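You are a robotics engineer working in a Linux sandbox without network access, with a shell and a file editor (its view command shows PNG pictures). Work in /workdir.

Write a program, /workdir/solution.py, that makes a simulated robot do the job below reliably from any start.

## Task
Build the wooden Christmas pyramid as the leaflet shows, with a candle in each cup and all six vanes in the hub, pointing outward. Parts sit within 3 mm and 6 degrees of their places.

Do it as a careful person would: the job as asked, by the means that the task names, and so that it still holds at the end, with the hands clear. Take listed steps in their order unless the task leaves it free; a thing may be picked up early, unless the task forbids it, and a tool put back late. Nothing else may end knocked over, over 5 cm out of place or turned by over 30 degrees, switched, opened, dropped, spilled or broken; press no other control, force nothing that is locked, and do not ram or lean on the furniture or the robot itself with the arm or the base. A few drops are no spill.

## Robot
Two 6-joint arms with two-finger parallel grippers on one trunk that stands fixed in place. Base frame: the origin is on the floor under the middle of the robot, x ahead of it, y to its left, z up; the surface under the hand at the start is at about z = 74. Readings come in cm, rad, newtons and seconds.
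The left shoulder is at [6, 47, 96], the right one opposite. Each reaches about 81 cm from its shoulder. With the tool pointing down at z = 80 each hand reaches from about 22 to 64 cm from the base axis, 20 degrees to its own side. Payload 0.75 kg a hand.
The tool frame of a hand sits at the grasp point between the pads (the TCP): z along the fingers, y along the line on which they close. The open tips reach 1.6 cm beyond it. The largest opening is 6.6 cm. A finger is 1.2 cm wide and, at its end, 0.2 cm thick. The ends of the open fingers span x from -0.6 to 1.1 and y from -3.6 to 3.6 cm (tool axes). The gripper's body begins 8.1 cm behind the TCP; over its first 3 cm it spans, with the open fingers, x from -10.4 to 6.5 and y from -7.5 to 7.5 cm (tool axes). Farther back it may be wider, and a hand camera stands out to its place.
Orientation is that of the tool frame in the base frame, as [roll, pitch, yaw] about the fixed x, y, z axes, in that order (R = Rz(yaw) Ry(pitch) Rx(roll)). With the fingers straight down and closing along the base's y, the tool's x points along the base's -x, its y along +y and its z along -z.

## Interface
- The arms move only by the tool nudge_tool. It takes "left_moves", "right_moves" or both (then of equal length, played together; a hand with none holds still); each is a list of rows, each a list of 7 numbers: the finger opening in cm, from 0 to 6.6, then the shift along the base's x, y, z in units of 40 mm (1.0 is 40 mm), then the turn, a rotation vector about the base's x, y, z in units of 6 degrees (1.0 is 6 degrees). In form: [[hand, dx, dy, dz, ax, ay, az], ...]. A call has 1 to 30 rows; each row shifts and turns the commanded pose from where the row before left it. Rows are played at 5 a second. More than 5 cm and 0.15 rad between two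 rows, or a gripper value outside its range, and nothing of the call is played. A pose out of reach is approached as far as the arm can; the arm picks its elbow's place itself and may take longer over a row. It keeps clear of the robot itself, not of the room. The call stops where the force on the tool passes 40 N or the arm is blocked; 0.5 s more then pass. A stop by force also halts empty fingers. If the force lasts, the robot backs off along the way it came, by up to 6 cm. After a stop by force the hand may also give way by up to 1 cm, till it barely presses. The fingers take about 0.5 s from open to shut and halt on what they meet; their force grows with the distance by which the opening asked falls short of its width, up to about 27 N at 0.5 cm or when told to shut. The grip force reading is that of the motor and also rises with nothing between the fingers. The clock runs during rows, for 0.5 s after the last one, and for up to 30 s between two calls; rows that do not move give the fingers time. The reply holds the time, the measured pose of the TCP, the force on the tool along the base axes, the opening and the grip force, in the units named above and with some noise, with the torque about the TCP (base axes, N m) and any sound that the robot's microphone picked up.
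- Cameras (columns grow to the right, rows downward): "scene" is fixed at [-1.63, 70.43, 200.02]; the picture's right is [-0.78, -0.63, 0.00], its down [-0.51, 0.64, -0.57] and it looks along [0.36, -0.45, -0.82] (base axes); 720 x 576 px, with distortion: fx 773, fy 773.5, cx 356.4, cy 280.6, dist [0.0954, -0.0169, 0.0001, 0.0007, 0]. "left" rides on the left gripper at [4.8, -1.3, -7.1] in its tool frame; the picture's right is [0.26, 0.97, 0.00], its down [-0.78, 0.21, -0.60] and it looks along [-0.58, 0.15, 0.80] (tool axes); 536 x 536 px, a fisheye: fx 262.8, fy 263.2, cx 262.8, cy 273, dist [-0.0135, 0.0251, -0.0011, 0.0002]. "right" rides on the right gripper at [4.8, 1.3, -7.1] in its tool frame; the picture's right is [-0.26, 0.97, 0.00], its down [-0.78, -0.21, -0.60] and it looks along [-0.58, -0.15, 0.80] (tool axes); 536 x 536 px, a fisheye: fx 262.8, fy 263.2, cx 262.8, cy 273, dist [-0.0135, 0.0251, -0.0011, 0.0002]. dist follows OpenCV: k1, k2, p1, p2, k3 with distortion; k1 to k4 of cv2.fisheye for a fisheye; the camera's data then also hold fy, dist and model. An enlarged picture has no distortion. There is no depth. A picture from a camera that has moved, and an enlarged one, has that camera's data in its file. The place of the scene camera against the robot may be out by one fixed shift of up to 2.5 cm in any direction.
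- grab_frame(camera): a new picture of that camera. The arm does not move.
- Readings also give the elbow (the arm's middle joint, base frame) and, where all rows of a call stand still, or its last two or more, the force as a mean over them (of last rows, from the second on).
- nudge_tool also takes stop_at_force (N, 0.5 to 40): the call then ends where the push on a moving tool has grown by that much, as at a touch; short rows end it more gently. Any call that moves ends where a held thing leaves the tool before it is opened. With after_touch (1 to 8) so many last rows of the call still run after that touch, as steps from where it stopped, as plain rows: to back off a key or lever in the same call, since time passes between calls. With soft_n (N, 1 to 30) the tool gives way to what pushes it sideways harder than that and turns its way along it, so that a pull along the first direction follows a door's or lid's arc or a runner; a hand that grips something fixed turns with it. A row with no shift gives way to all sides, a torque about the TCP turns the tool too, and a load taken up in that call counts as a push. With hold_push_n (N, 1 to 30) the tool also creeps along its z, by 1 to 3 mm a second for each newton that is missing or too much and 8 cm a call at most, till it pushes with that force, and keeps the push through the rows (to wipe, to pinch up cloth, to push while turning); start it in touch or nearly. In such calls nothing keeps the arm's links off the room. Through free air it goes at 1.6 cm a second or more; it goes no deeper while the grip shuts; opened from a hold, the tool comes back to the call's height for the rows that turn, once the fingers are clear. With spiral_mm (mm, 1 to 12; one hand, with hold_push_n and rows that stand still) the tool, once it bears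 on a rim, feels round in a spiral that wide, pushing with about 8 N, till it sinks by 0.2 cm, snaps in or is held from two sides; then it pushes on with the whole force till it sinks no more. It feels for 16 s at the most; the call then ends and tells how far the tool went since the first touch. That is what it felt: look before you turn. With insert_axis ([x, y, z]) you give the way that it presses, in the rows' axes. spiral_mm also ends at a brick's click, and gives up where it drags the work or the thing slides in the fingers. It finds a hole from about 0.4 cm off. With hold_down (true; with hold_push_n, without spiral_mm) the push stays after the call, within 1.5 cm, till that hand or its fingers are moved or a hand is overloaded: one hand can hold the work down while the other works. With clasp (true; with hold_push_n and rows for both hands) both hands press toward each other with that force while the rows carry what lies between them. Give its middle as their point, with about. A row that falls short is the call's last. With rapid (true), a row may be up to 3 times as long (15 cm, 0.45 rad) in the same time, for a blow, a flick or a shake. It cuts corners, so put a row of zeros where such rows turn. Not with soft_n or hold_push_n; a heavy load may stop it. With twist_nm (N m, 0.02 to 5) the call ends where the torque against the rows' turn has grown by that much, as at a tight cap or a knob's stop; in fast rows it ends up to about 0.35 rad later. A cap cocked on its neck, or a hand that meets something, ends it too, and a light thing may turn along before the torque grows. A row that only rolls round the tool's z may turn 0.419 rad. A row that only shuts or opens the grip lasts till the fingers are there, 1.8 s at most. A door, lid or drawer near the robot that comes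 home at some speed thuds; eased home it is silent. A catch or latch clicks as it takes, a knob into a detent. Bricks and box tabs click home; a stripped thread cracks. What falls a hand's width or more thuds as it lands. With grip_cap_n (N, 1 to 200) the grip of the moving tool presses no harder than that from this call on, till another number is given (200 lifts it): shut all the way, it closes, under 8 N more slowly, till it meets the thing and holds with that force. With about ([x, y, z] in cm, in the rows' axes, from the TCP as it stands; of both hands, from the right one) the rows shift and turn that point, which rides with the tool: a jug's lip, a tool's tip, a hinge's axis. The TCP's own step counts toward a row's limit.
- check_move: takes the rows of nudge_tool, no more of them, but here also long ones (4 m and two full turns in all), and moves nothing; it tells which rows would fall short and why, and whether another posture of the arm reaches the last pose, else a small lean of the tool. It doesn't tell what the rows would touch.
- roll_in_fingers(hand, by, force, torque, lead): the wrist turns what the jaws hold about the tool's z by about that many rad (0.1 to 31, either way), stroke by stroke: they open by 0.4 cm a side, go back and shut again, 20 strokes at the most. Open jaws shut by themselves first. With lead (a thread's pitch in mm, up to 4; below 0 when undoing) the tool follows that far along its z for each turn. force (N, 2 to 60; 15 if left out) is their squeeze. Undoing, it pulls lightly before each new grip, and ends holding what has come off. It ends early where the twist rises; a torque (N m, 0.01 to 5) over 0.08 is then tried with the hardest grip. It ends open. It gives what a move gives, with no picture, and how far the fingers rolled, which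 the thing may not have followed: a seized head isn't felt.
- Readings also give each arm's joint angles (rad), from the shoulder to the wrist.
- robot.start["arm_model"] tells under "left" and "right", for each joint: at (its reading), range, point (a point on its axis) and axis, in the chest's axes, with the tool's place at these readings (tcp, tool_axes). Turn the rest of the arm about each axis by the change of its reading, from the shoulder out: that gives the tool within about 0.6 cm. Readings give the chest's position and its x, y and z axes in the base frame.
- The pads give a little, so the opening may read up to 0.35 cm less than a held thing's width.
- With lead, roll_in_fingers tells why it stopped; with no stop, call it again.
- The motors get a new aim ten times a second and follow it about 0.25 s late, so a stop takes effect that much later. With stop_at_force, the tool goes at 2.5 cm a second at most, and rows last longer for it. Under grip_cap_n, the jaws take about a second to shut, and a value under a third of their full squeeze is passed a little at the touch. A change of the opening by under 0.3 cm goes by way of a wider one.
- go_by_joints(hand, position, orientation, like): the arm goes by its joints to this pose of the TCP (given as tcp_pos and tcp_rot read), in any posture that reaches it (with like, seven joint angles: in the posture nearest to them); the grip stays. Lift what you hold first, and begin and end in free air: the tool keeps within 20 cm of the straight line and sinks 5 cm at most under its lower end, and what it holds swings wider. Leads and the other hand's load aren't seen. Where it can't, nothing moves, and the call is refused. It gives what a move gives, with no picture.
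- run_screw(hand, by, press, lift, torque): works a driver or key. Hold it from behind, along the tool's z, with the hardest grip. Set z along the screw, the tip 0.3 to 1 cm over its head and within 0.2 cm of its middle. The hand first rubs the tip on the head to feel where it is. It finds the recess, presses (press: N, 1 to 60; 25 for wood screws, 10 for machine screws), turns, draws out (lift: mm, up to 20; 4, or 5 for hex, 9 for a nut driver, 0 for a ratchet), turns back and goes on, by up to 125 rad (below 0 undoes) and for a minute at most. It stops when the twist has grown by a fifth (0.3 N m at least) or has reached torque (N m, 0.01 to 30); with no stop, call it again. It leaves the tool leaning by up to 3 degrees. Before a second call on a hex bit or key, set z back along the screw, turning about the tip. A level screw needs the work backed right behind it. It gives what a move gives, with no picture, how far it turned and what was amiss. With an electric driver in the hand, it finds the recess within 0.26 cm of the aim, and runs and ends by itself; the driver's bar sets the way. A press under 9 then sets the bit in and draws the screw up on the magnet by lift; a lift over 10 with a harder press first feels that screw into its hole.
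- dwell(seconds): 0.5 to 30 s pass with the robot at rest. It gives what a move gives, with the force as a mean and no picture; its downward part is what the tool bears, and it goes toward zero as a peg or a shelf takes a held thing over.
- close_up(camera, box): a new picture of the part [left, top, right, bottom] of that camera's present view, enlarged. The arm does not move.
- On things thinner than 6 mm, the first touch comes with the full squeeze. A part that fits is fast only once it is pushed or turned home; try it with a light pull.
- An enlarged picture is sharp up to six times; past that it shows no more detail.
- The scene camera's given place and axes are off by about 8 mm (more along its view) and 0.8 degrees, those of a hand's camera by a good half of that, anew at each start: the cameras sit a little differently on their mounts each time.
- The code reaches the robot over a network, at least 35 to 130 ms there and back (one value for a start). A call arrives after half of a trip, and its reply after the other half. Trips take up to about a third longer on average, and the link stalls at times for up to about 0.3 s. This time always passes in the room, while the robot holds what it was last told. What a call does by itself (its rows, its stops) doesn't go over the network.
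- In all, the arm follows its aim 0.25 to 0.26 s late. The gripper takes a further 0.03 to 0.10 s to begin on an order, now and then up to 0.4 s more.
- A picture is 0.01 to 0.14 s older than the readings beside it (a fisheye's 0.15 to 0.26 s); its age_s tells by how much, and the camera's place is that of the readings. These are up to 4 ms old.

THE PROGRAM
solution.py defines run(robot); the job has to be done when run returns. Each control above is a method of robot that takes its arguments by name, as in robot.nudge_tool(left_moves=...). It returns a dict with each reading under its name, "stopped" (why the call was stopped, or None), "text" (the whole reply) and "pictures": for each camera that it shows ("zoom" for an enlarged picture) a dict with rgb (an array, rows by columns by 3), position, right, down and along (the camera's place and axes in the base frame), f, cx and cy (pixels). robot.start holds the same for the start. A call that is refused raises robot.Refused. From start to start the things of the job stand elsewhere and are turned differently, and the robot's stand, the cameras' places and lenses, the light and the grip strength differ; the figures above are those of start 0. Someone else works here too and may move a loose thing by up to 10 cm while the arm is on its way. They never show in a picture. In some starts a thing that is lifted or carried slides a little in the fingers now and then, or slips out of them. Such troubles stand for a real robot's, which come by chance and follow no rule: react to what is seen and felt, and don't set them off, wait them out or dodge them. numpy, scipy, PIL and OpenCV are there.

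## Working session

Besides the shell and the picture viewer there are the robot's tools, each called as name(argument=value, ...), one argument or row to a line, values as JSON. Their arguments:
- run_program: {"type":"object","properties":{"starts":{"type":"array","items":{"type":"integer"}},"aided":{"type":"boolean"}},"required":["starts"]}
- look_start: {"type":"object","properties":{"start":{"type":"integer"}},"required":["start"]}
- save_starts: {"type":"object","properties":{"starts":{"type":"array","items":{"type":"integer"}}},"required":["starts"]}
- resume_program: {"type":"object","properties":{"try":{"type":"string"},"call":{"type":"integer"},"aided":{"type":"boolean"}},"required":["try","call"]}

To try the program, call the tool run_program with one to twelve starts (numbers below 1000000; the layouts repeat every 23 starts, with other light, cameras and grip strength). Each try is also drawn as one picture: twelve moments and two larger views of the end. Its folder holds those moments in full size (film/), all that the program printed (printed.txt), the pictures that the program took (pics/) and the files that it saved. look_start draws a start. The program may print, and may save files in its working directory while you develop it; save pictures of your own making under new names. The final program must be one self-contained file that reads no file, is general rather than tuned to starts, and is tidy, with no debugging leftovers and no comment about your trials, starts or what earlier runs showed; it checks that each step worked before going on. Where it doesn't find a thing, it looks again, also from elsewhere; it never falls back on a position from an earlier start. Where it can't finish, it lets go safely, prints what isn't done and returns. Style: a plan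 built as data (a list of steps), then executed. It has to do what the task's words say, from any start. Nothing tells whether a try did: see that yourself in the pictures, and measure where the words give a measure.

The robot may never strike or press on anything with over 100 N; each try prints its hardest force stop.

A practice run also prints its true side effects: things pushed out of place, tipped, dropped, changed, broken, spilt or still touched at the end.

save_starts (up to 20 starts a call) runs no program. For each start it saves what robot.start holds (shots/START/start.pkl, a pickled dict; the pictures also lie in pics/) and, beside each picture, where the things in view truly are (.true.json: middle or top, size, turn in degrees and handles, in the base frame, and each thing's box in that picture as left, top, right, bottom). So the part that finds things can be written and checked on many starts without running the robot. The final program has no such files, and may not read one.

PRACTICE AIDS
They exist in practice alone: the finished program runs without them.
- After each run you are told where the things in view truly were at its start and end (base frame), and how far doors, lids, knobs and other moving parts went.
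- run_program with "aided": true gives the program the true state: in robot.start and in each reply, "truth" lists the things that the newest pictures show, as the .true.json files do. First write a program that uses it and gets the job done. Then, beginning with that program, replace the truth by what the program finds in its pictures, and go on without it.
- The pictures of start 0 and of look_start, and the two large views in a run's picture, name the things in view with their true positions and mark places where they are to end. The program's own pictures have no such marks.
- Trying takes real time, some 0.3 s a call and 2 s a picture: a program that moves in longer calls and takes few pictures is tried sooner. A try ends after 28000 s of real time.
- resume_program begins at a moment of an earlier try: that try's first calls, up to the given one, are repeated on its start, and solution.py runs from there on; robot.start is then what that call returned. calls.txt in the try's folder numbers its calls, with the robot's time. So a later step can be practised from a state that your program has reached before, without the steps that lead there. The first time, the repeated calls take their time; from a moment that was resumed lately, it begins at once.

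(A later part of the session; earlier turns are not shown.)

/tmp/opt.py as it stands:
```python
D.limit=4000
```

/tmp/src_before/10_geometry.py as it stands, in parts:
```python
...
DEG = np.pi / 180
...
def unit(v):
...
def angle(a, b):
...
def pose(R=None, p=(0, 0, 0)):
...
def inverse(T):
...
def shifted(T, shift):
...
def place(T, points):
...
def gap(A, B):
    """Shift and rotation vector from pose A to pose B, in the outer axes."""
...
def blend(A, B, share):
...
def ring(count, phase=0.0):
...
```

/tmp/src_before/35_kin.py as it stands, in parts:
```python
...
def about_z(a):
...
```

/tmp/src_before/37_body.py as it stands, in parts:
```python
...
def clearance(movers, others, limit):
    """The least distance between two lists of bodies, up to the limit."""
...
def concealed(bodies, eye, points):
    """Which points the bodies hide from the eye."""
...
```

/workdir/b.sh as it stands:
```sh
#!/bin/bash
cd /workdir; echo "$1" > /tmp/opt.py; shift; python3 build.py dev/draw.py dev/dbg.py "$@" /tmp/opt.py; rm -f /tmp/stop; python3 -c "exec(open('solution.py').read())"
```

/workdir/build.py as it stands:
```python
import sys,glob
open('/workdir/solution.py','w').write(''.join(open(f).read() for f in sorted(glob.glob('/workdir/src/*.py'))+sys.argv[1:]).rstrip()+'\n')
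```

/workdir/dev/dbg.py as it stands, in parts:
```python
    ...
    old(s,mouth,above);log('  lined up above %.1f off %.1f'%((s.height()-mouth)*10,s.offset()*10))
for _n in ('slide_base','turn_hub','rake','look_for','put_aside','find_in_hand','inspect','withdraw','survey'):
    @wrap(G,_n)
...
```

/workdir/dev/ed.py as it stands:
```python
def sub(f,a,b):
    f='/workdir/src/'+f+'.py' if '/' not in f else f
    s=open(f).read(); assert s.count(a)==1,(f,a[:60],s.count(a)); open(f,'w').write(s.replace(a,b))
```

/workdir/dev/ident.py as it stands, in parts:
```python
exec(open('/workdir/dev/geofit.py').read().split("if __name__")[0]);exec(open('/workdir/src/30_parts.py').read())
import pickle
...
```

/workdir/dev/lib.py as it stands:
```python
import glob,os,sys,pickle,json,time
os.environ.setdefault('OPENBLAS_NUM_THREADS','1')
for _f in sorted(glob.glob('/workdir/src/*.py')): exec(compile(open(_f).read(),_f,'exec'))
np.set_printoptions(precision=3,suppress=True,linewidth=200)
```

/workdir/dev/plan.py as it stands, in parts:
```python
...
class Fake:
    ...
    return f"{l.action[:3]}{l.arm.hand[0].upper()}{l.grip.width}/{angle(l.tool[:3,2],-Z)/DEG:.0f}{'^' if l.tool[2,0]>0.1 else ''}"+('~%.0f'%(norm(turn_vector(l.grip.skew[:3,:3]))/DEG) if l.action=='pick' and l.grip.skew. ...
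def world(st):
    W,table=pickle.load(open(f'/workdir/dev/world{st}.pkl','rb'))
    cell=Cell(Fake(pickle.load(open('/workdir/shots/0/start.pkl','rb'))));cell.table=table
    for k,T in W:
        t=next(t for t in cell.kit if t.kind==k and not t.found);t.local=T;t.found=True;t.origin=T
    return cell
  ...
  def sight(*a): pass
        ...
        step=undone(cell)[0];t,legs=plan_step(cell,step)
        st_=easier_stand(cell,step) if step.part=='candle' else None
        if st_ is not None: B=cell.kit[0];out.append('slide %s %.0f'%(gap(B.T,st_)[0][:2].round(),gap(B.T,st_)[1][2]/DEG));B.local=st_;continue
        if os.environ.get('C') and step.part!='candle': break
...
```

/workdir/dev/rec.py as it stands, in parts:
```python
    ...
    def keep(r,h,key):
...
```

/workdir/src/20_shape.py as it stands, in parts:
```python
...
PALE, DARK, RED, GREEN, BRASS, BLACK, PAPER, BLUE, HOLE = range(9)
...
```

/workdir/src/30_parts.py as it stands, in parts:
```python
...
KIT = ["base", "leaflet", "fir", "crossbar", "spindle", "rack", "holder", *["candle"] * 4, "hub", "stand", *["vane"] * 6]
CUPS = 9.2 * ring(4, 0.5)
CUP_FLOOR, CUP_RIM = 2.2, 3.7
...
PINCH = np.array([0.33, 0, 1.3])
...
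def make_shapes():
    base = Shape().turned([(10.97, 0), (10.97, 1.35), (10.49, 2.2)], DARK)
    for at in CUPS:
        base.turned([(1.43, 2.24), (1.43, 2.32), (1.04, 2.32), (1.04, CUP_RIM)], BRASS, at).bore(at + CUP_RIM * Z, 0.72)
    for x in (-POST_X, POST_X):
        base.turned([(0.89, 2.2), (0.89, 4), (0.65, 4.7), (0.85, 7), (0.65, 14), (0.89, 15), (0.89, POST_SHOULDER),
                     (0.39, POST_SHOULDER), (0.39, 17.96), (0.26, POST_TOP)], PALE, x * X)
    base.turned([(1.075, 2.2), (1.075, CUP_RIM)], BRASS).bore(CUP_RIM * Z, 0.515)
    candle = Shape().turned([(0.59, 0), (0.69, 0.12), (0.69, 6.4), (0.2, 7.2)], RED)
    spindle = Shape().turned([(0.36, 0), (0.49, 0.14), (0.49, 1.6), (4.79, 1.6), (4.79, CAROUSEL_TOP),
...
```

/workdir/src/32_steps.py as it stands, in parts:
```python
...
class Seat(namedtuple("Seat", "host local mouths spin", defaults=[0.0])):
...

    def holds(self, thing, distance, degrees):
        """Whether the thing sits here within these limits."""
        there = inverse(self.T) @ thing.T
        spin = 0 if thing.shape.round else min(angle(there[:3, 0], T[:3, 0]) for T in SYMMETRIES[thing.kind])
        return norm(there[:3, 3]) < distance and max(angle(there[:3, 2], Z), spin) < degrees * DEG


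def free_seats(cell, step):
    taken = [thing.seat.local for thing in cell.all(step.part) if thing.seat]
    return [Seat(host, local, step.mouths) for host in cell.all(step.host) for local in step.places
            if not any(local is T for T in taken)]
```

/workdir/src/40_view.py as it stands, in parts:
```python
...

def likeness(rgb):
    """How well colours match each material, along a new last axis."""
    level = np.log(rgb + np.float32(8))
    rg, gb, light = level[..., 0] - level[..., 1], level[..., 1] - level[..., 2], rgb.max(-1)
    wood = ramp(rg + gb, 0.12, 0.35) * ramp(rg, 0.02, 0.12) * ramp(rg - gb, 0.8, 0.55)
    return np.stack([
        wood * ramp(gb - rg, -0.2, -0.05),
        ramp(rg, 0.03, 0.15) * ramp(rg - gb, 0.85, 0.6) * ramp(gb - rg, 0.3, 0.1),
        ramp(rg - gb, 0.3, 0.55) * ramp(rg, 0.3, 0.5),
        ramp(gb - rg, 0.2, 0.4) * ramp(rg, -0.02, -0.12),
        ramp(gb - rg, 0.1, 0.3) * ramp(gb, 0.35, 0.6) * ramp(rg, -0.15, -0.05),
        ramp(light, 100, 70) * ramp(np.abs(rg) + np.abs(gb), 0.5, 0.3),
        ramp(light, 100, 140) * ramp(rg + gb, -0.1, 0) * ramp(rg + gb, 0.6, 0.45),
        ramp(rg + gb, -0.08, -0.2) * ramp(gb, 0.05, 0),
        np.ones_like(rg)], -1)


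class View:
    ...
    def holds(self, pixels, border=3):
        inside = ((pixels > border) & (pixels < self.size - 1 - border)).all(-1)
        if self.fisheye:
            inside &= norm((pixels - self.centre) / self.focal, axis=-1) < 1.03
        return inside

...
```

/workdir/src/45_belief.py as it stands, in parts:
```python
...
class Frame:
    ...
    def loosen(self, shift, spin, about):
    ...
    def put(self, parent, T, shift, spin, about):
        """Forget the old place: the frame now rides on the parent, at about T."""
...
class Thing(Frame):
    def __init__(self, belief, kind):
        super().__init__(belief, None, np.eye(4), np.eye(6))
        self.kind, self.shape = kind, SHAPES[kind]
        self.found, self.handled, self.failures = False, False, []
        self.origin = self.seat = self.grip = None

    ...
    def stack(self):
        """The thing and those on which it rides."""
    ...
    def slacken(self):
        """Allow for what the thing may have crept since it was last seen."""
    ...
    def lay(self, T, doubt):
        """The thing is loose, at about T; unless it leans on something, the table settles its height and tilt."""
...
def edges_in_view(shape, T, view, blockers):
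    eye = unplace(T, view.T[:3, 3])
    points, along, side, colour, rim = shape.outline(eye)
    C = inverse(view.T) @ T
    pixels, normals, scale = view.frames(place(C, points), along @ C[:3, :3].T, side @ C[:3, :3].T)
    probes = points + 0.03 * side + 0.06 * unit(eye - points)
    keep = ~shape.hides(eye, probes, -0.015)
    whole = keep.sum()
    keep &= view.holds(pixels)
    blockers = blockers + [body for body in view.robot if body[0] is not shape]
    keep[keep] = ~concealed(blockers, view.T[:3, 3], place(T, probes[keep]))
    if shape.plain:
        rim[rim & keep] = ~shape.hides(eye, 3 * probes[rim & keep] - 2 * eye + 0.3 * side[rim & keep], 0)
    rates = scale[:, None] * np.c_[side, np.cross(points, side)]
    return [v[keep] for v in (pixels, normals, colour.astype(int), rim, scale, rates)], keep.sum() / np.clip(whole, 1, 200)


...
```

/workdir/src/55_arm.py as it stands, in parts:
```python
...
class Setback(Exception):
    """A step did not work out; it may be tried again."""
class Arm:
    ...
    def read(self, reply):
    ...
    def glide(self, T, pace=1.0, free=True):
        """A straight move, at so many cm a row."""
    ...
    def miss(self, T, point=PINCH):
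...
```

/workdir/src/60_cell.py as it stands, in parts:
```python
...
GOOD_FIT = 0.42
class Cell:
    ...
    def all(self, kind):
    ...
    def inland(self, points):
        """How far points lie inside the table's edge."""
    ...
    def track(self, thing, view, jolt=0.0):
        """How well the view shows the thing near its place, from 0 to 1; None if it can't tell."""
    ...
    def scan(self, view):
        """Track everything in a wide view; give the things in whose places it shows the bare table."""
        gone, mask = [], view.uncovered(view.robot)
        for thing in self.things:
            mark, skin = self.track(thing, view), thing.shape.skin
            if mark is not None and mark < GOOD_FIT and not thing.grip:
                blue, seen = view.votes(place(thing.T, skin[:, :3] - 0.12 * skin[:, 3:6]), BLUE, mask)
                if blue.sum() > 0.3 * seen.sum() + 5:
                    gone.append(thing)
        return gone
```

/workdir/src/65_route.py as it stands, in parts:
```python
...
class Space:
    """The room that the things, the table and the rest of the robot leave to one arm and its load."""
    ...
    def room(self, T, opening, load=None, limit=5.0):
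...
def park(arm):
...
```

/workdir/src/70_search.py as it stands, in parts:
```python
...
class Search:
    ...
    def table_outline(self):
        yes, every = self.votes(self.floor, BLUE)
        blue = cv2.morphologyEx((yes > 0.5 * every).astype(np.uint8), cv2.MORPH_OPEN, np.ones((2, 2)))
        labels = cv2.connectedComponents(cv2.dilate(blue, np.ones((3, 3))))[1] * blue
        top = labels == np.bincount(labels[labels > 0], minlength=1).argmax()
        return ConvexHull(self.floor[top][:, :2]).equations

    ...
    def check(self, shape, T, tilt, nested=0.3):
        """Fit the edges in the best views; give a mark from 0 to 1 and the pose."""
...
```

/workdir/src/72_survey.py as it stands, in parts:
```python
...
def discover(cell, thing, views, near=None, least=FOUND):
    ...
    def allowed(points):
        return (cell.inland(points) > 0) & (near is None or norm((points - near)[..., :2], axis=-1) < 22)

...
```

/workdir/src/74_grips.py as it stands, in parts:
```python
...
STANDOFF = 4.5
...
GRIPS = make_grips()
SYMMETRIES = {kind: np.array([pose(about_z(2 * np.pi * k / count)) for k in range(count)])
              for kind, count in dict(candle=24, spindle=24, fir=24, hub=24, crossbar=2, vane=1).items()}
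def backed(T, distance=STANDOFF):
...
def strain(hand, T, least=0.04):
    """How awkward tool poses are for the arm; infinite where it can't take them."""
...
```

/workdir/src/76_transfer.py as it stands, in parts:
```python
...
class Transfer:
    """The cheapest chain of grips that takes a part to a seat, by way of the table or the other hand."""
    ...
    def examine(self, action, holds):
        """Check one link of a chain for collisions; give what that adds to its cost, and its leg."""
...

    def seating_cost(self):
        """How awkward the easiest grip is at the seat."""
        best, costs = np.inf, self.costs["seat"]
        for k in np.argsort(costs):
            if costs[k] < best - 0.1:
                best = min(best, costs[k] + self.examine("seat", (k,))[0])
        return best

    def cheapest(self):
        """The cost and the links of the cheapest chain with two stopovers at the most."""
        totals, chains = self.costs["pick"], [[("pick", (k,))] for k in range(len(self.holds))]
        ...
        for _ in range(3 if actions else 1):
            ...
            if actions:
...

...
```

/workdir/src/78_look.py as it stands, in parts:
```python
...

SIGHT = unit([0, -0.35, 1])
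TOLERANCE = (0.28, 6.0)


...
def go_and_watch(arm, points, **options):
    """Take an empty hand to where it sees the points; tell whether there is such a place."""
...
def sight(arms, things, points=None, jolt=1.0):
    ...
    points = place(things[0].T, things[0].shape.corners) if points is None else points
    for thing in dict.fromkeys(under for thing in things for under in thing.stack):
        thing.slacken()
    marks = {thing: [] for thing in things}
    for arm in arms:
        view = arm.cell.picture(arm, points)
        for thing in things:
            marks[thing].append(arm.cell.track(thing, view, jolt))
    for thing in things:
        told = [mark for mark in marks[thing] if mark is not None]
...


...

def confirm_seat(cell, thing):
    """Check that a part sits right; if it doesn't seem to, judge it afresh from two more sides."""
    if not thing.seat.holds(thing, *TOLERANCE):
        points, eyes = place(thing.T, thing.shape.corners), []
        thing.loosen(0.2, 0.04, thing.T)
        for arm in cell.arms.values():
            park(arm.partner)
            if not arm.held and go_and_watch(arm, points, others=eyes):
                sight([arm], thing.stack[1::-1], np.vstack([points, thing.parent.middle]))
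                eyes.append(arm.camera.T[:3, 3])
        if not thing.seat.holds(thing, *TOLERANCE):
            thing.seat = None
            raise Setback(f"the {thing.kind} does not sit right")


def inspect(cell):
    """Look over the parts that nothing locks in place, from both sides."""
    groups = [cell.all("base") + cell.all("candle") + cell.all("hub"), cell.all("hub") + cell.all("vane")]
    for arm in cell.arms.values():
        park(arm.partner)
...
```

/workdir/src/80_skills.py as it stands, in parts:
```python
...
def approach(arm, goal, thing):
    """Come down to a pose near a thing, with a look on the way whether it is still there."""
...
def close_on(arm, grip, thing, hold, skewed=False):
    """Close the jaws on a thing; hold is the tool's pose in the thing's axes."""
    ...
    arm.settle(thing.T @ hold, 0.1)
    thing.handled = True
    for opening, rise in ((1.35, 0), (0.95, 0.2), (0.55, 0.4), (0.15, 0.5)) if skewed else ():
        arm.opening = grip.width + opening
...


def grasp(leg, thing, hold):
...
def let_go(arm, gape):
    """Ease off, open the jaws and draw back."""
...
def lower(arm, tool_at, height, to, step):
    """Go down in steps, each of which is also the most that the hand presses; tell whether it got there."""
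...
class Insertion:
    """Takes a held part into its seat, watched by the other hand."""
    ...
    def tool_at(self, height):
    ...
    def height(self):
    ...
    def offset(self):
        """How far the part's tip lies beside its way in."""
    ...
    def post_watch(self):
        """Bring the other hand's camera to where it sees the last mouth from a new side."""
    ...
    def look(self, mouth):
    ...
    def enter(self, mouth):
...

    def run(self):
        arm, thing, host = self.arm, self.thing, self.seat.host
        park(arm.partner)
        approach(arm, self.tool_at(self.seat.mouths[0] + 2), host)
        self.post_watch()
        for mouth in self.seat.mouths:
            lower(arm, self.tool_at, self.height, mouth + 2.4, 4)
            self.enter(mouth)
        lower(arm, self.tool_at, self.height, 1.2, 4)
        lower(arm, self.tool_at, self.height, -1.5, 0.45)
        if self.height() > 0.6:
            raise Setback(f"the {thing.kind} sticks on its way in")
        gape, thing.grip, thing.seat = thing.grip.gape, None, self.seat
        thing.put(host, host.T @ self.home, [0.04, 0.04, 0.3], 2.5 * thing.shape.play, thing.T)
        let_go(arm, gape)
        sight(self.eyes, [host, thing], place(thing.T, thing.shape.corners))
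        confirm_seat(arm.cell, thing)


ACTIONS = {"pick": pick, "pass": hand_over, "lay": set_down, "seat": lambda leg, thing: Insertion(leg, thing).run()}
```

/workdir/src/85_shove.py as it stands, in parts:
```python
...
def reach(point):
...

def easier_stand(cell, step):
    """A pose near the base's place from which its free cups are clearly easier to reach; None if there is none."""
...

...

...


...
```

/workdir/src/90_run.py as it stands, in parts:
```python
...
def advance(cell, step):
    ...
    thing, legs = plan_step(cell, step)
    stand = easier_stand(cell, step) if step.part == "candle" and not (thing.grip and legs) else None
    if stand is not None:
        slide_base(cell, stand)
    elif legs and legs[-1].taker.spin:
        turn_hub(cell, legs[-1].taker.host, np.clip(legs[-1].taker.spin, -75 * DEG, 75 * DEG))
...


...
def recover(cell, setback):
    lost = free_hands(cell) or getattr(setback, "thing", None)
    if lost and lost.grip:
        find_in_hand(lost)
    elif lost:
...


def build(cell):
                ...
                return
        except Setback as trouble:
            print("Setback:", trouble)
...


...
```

```bash
cd /workdir; cat > /tmp/e.py <<'E'
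exec(open('dev/ed.py').read())
import re
def cut(f,a,b,new):
    f='/workdir/src/'+f+'.py';s=open(f).read();i=s.index(a);j=s.index(b,i) if b else len(s);open(f,'w').write(s[:i]+new+s[j:])
# table outline
sub('70_search','cv2.dilate(blue, np.ones((3, 3)))','cv2.dilate(blue, np.ones((15, 15)))')
sub('72_survey','(cell.inland(points) > 0) & (near','(cell.inland(points) > -4) & (near')
# the gripper's body hides the bottom of the wide view
sub('40_view','''            inside &= norm((pixels - self.centre) / self.focal, axis=-1) < 1.03
''','''            angles = (pixels - self.centre) / self.focal
            inside &= (norm(angles, axis=-1) < LENS_RIM) & (angles[..., 1] < PALM_RIM)
''')
sub('40_view','def likeness(rgb):','''LENS_RIM, PALM_RIM = 1.03, 0.6


def likeness(rgb):''')
sub('45_belief','''    keep[keep] = ~concealed(blockers, view.T[:3, 3], place(T, probes[keep]))
''','''    keep[keep] = ~concealed(blockers, view.T[:3, 3], place(T, (probes + np.outer(colour == HOLE, 0.2 * Z))[keep]))
''')
sub('60_cell','mark < GOOD_FIT and not thing.grip:','mark < GOOD_FIT and not thing.grip and not thing.seat:')
cut('32_steps','    def holds(','\n\ndef free_seats','''    def holds(self, thing, height=0.28, degrees=6.0):
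        """Whether the thing is in this seat, and neither higher nor more tilted than that."""
        there = inverse(self.T) @ thing.T
        spin = 0 if thing.shape.round else min(angle(there[:3, 0], T[:3, 0]) for T in SYMMETRIES[thing.kind])
        engaged = norm(there[:2, 3]) < 0.8 and spin < 15 * DEG
        return engaged and -0.8 < there[2, 3] < height and angle(there[:3, 2], Z) < degrees * DEG
''')
sub('78_look','''SIGHT = unit([0, -0.35, 1])
TOLERANCE = (0.28, 6.0)
''','''class Proud(Setback):
    """A part is in its seat, but not all the way."""

    def __init__(self, thing):
        super().__init__(f"the {thing.kind} is not fully home")
        self.thing = thing


SIGHT = unit([0, -0.35, 1])
''')
sub('78_look','''    for thing in dict.fromkeys(under for thing in things for under in thing.stack):
        thing.slacken()
''','''    riders = [other for other in arms[0].cell.all("vane") if other.seat and other.parent in things and other not in things]
    for thing in dict.fromkeys(under for thing in riders + things for under in thing.stack):
        thing.slacken()
''')
sub('78_look','''        for thing in things:
            marks[thing].append(arm.cell.track(thing, view, jolt))
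''','''        for rider in riders:
            arm.cell.track(rider, view)
        for thing in things:
            marks[thing].append(arm.cell.track(thing, view, jolt))
''')
cut('78_look','def confirm_seat','def inspect','''def confirm_seat(cell, thing):
    """Check that a part sits right; if it doesn't seem to, judge it afresh from two more sides."""
    if thing.seat.holds(thing):
        return
    points, eyes = place(thing.T, thing.shape.corners), []
    thing.loosen([0.05, 0.05, 0.2], 0.04, thing.T)
    for arm in cell.arms.values():
        park(arm.partner)
        if not arm.held and go_and_watch(arm, points, others=eyes):
            sight([arm], thing.stack[:2], np.vstack([points, thing.parent.middle]))
            eyes.append(arm.camera.T[:3, 3])
    if not thing.seat.holds(thing, 1.2, 15):
        thing.seat = None
        raise Setback(f"the {thing.kind} is not in its seat")
    if not thing.seat.holds(thing) and thing.presses < 2:
        raise Proud(thing)


''')
sub('45_belief','self.found, self.handled, self.failures = False, False, []','self.found, self.handled, self.failures, self.presses = False, False, [], 0')
sub('80_skills','    thing.handled = True\n','    thing.handled = thing.shape.portable\n')
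cut('80_skills','    def run(self):',None,'''    def run(self):
        park(self.arm.partner)
        approach(self.arm, self.tool_at(self.seat.mouths[0] + 2), self.seat.host)
        self.post_watch()
        for mouth in self.seat.mouths:
            lower(self.arm, self.tool_at, self.height, mouth + 2.4, 4)
            self.enter(mouth)
        self.finish()

    def finish(self):
        """Push the part down until it stops, let go and check."""
        arm, thing, host = self.arm, self.thing, self.seat.host
        lower(arm, self.tool_at, self.height, 1.2, 4)
        lower(arm, self.tool_at, self.height, -1.5, 0.45)
        if abs(self.height()) > 0.3:
            self.look(self.seat.mouths[-1] % 3)
            lower(arm, self.tool_at, self.height, -1.5, 0.45)
        if self.height() > 1.0 or self.offset() > 0.8:
            raise Setback(f"the {thing.kind} sticks on its way in")
        gape, thing.grip, thing.seat = thing.grip.gape, None, self.seat
        thing.put(host, host.T @ self.home, [0.04, 0.04, 0.3], 2.5 * thing.shape.play, thing.T)
        let_go(arm, gape)
        sight(self.eyes, [thing, host], place(thing.T, thing.shape.corners))
        confirm_seat(arm.cell, thing)


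def press_home(cell, thing):
    """Take hold of a part that stands proud and push it down; pulling it out could lift its host."""
    thing.presses += 1
    _, leg = Transfer(cell, thing, [thing.seat]).seating()
    if leg and not leg.arm.held:
        park(leg.arm.partner)
        grasp(leg, thing, inverse(thing.T) @ shifted(leg.tool, gap(thing.seat.T, thing.T)[0]))
        Insertion(leg, thing).finish()


ACTIONS = {"pick": pick, "pass": hand_over, "lay": set_down, "seat": lambda leg, thing: Insertion(leg, thing).run()}


''')
sub('80_skills','self.look(self.seat.mouths[-1] % 3)','self.look(min(self.seat.mouths[-1], 3))')
cut('76_transfer','    def seating_cost','    def cheapest','''    def seating(self):
        """The easiest grip at the seat, as cost and leg."""
        best, costs = (np.inf, None), self.costs["seat"]
        for k in np.argsort(costs):
            if costs[k] < best[0] - 0.1:
                extra, leg = self.examine("seat", (k,))
                best = min(best, (costs[k] + extra, leg), key=lambda option: option[0])
        return best

''')
cut('85_shove','def easier_stand',None,'''def dragged(T, cup, shift):
    """The base's pose once its middle has been drawn by a shift; it swings round behind the cup that is pulled."""
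    for _ in range(8):
        T = pose(about_z(np.cross(T[:3, :3] @ cup, shift / 8)[2] / BASE_RADIUS ** 2) @ T[:3, :3], T[:3, 3] + shift / 8)
    return T


def plan_slide(cell, cup, goal):
    """An arm, a grip and a hold on this cup with which the base can be drawn to the goal; or None."""
    base, options = cell.all("base")[0], []
    for arm, grip, T in product(cell.arms.values(), GRIPS["base"], SYMMETRIES["candle"]):
        hold = pose(p=cup) @ T @ grip.T
        tools = np.array([backed(at @ hold, distance) for at in (base.T, goal) for distance in (0, STANDOFF)])
        options.append((strain(arm.hand, tools).max() + grip.cost, arm, grip, hold, tools))
    for cost, arm, grip, hold, tools in sorted(options, key=lambda option: option[0]):
        space = Space(arm, partner=False)
        if cost < np.inf and not arm.held and all(space.room(T, grip.gape) > need for T, need in zip(tools, (0.15, 2))):
            return arm, grip, hold, goal
    return None


def easier_stand(cell, part, choices, gain):
    """A short slide of the base that eases the hardest of the choices of seats by that gain; or None."""
    base = cell.all("base")[0]
    here, others = base.T, [thing.body for thing in cell.things if base not in thing.stack]

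    def cost(T):
        base.local = T
        worst = max(Transfer(cell, part, seats).seating()[0] for seats in choices)
        base.local = here
        return min(worst, 6 + reach(T[:3, 3]) / 2)

    least, best = cost(here) - gain - base.presses, None
    for distance, heading, cup in product((4.0, 8, 12), (180, 140, 220), CUPS):
        T = dragged(here, cup, gap(here, base.origin)[0] * [1, 1, 0] + distance * about_z(heading * DEG)[:, 0])
        price = 0.3 * (distance - 4.0) + 0.02 * max(reach(place(here, cup)) - 55, 0)
        way = [(base.shape, blend(here, T, share)) for share in (0.3, 0.6, 1)]
        if least > price + 0.8 and cell.inland(T[:3, 3]) > 12 and clearance(way, others, 1.0) > 0.8:
            price += cost(T)
            plan = price < least and plan_slide(cell, cup, T)
            least, best = (price, plan) if plan else (least, best)
    return best


def slide_base(arm, grip, hold, goal):
    """Draw the base to a pose, aiming past it by as much as the soft joints give."""
    base, beyond = arm.cell.all("base")[0], np.zeros(3)
    park(arm.partner)
    close_on(arm, grip, base, hold)
    hold = inverse(base.T) @ arm.T
    base.presses += 1
    try:
        for _ in range(4):
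            if norm(arm.miss(goal @ hold)) > 0.35:
                arm.glide(shifted(goal @ hold, beyond), 0.3, False)
                beyond += 0.8 * arm.miss(goal @ hold) * [1, 1, 0]
    finally:
        base.lay(arm.T @ inverse(hold), 0.3)
        base.loosen(0, 0.1 * Z, pose(p=place(arm.T, PINCH)))
    let_go(arm, grip.gape)
    sight([arm], [base], jolt=2.0)


''')
sub('30_parts','CUPS = 9.2 * ring(4, 0.5)','BASE_RADIUS = 10.97\nCUPS = 9.2 * ring(4, 0.5)')
sub('30_parts','[(10.97, 0), (10.97, 1.35), (10.49, 2.2)]','[(BASE_RADIUS, 0), (BASE_RADIUS, 1.35), (10.49, 2.2)]')
sub('90_run','''    stand = easier_stand(cell, step) if step.part == "candle" and not (thing.grip and legs) else None
    if stand is not None:
        slide_base(cell, stand)
''','''    seats, slide = free_seats(cell, step), None
    if step.part == "candle" and not (thing.grip and legs):
        slide = easier_stand(cell, thing, [[seat] for seat in seats], 0.6)
    elif not legs:
        slide = easier_stand(cell, thing, [seats], 10)
    if slide:
        slide_base(*slide)
''')
sub('90_run','''    if lost and lost.grip:
''','''    if isinstance(setback, Proud):
        press_home(cell, setback.thing)
    elif lost and lost.grip:
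''')
sub('90_run','except Setback as trouble','except (Setback, cell.robot.Refused, np.linalg.LinAlgError) as trouble')
sub('/workdir/dev/plan.py','''        st_=easier_stand(cell,step) if step.part=='candle' else None
        if st_ is not None: B=cell.kit[0];''','''        st_=easier_stand(cell,t,[[s] for s in free_seats(cell,step)],0.6) if step.part=='candle' else None
        if st_ is not None: st_=st_[3];B=cell.kit[0];B.presses+=1;''')
sub('/workdir/dev/plan.py','''def world(st):
''','''def world(st):
    if '_' in st:
        g={};exec(open('/workdir/dev/ld.py').read(),g);c=g['load'](st,41 if st!='023_12' else 120)
        pickle.dump(([(t.kind,t.T) for t in c.things],c.table),open(f'/workdir/dev/world{st.split("_")[1]}.pkl','wb'));st=st.split('_')[1]
''')
E
python3 /tmp/e.py; cat >> dev/ed.py <<'E'
def cut(f,a,b,new):
    f='/workdir/src/'+f+'.py';s=open(f).read();i=s.index(a);j=s.index(b,i) if b else len(s);open(f,'w').write(s[:i]+new+s[j:])
E
(C=1 timeout 500 python3 dev/plan.py 023_17 023_7 023_15 3 2 > /tmp/a.txt 2>&1 &  C=1 timeout 500 python3 dev/plan.py 1 13 19 0 4 6 8 14 > /tmp/b.txt 2>&1; wait); cat /tmp/a.txt /tmp/b.txt
```

```text
023_17 10 2s slide [-3. -3.] -1 | can picL1.4/60 seaL1.4/60 | can picL1.4/10 layL1.4/10 seaR1.4/60 | can picL1.4/10 seaL1.4/10 | can picL1.4/40^ seaL1.4/40^
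023_7 10 2s slide [-4.  0.] -11 | can picL1.4/60^ seaL1.4/60^ | can picL1.4/1 layL1.4/0 seaR1.4/40^ | can picL1.4/10 seaL1.4/10 | can picL1.4/20 seaL1.4/20
023_15 10 2s slide [-3.  3.] -17 | can picL1.4/30^ seaL1.4/30^ | can picL1.4/39 seaL1.4/40 | can picL1.4/10^ seaL1.4/10^ | can picL1.4/20^ seaL1.4/20^
3 10 5s slide [-3.  3.] 5 | can picL1.4/60^ seaL1.4/60^ | can picL1.4/70 seaL1.4/70 | can picL1.4/10 seaL1.4/10 | can picL1.4/10 seaL1.4/10
2 10 3s slide [-4.  0.] 11 | can picL1.4/40 seaL1.4/40 | can picL1.4/21^ seaL1.4/20^ | can picL1.4/9 seaL1.4/10 | can picL1.4/10 seaL1.4/10
1 10 1s slide [-4.  0.] -14 | can picL1.4/9 seaL1.4/10 | can picL1.4/40 seaL1.4/40 | can picL1.4/1 seaL1.4/0 | can picL1.4/20^ seaL1.4/20^
13 10 2s slide [-4.  0.] -14 | can picL1.4/0 layL1.4/0 seaR1.4/40^ | can picL1.4/49^ seaL1.4/50^ | can picL1.4/40^ seaL1.4/40^ | can picL1.4/10 seaL1.4/10
19 10 2s slide [-4.  0.] 15 | can picL1.4/60 seaL1.4/60 | can picL1.4/11 layL1.4/10 seaR1.4/50^ | can picL1.4/11 seaL1.4/10 | can picL1.4/29 seaL1.4/30
0 10 1s can picL1.4/59^ seaL1.4/60^ | can picL1.4/10^ layL1.4/10^ seaR1.4/40^ | can picL1.4/10 seaL1.4/10 | can picL1.4/20 seaL1.4/20
4 10 1s can picL1.4/0 layL1.4/0 seaR1.4/50^ | can picL1.4/40^ seaL1.4/40^ | can picL1.4/29^ seaL1.4/30^ | can picL1.4/10 seaL1.4/10
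6 10 1s can picL1.4/39 seaL1.4/40 | can picL1.4/20^ seaL1.4/20^ | can picL1.4/10 seaL1.4/10 | can picL1.4/1 seaL1.4/0
8 10 1s can picL1.4/51^ seaL1.4/50^ | can picL1.4/1 layL1.4/0 seaR1.4/50 | can picL1.4/10 seaL1.4/10 | can picL1.4/39^ seaL1.4/40^
14 10 1s can picL1.4/30^ seaL1.4/30^ | can picL1.4/10^ seaL1.4/10^ | can picL1.4/10^ seaL1.4/10^ | can picL1.4/1 seaL1.4/0
```

```bash
cd /workdir; sed -i 's/\.presses/.nudges/g' src/*.py; grep -n nudges src/*.py | cut -c1-150; sed -i "s/for _n in ('slide_base',/for _n in ('press_home','slide_base',/" dev/dbg.py; ./b.sh "D.limit=4500"; (while true; do free -m | sed -n 2p >> /tmp/mem.txt; sleep 300; done >/dev/null 2>&1 &)
```

```text
src/45_belief.py:81:        self.found, self.handled, self.failures, self.nudges = False, False, [], 0
src/78_look.py:112:    if not thing.seat.holds(thing) and thing.nudges < 2:
src/80_skills.py:239:    thing.nudges += 1
src/85_shove.py:134:    least, best = cost(here) - gain - base.nudges, None
src/85_shove.py:152:    base.nudges += 1
```

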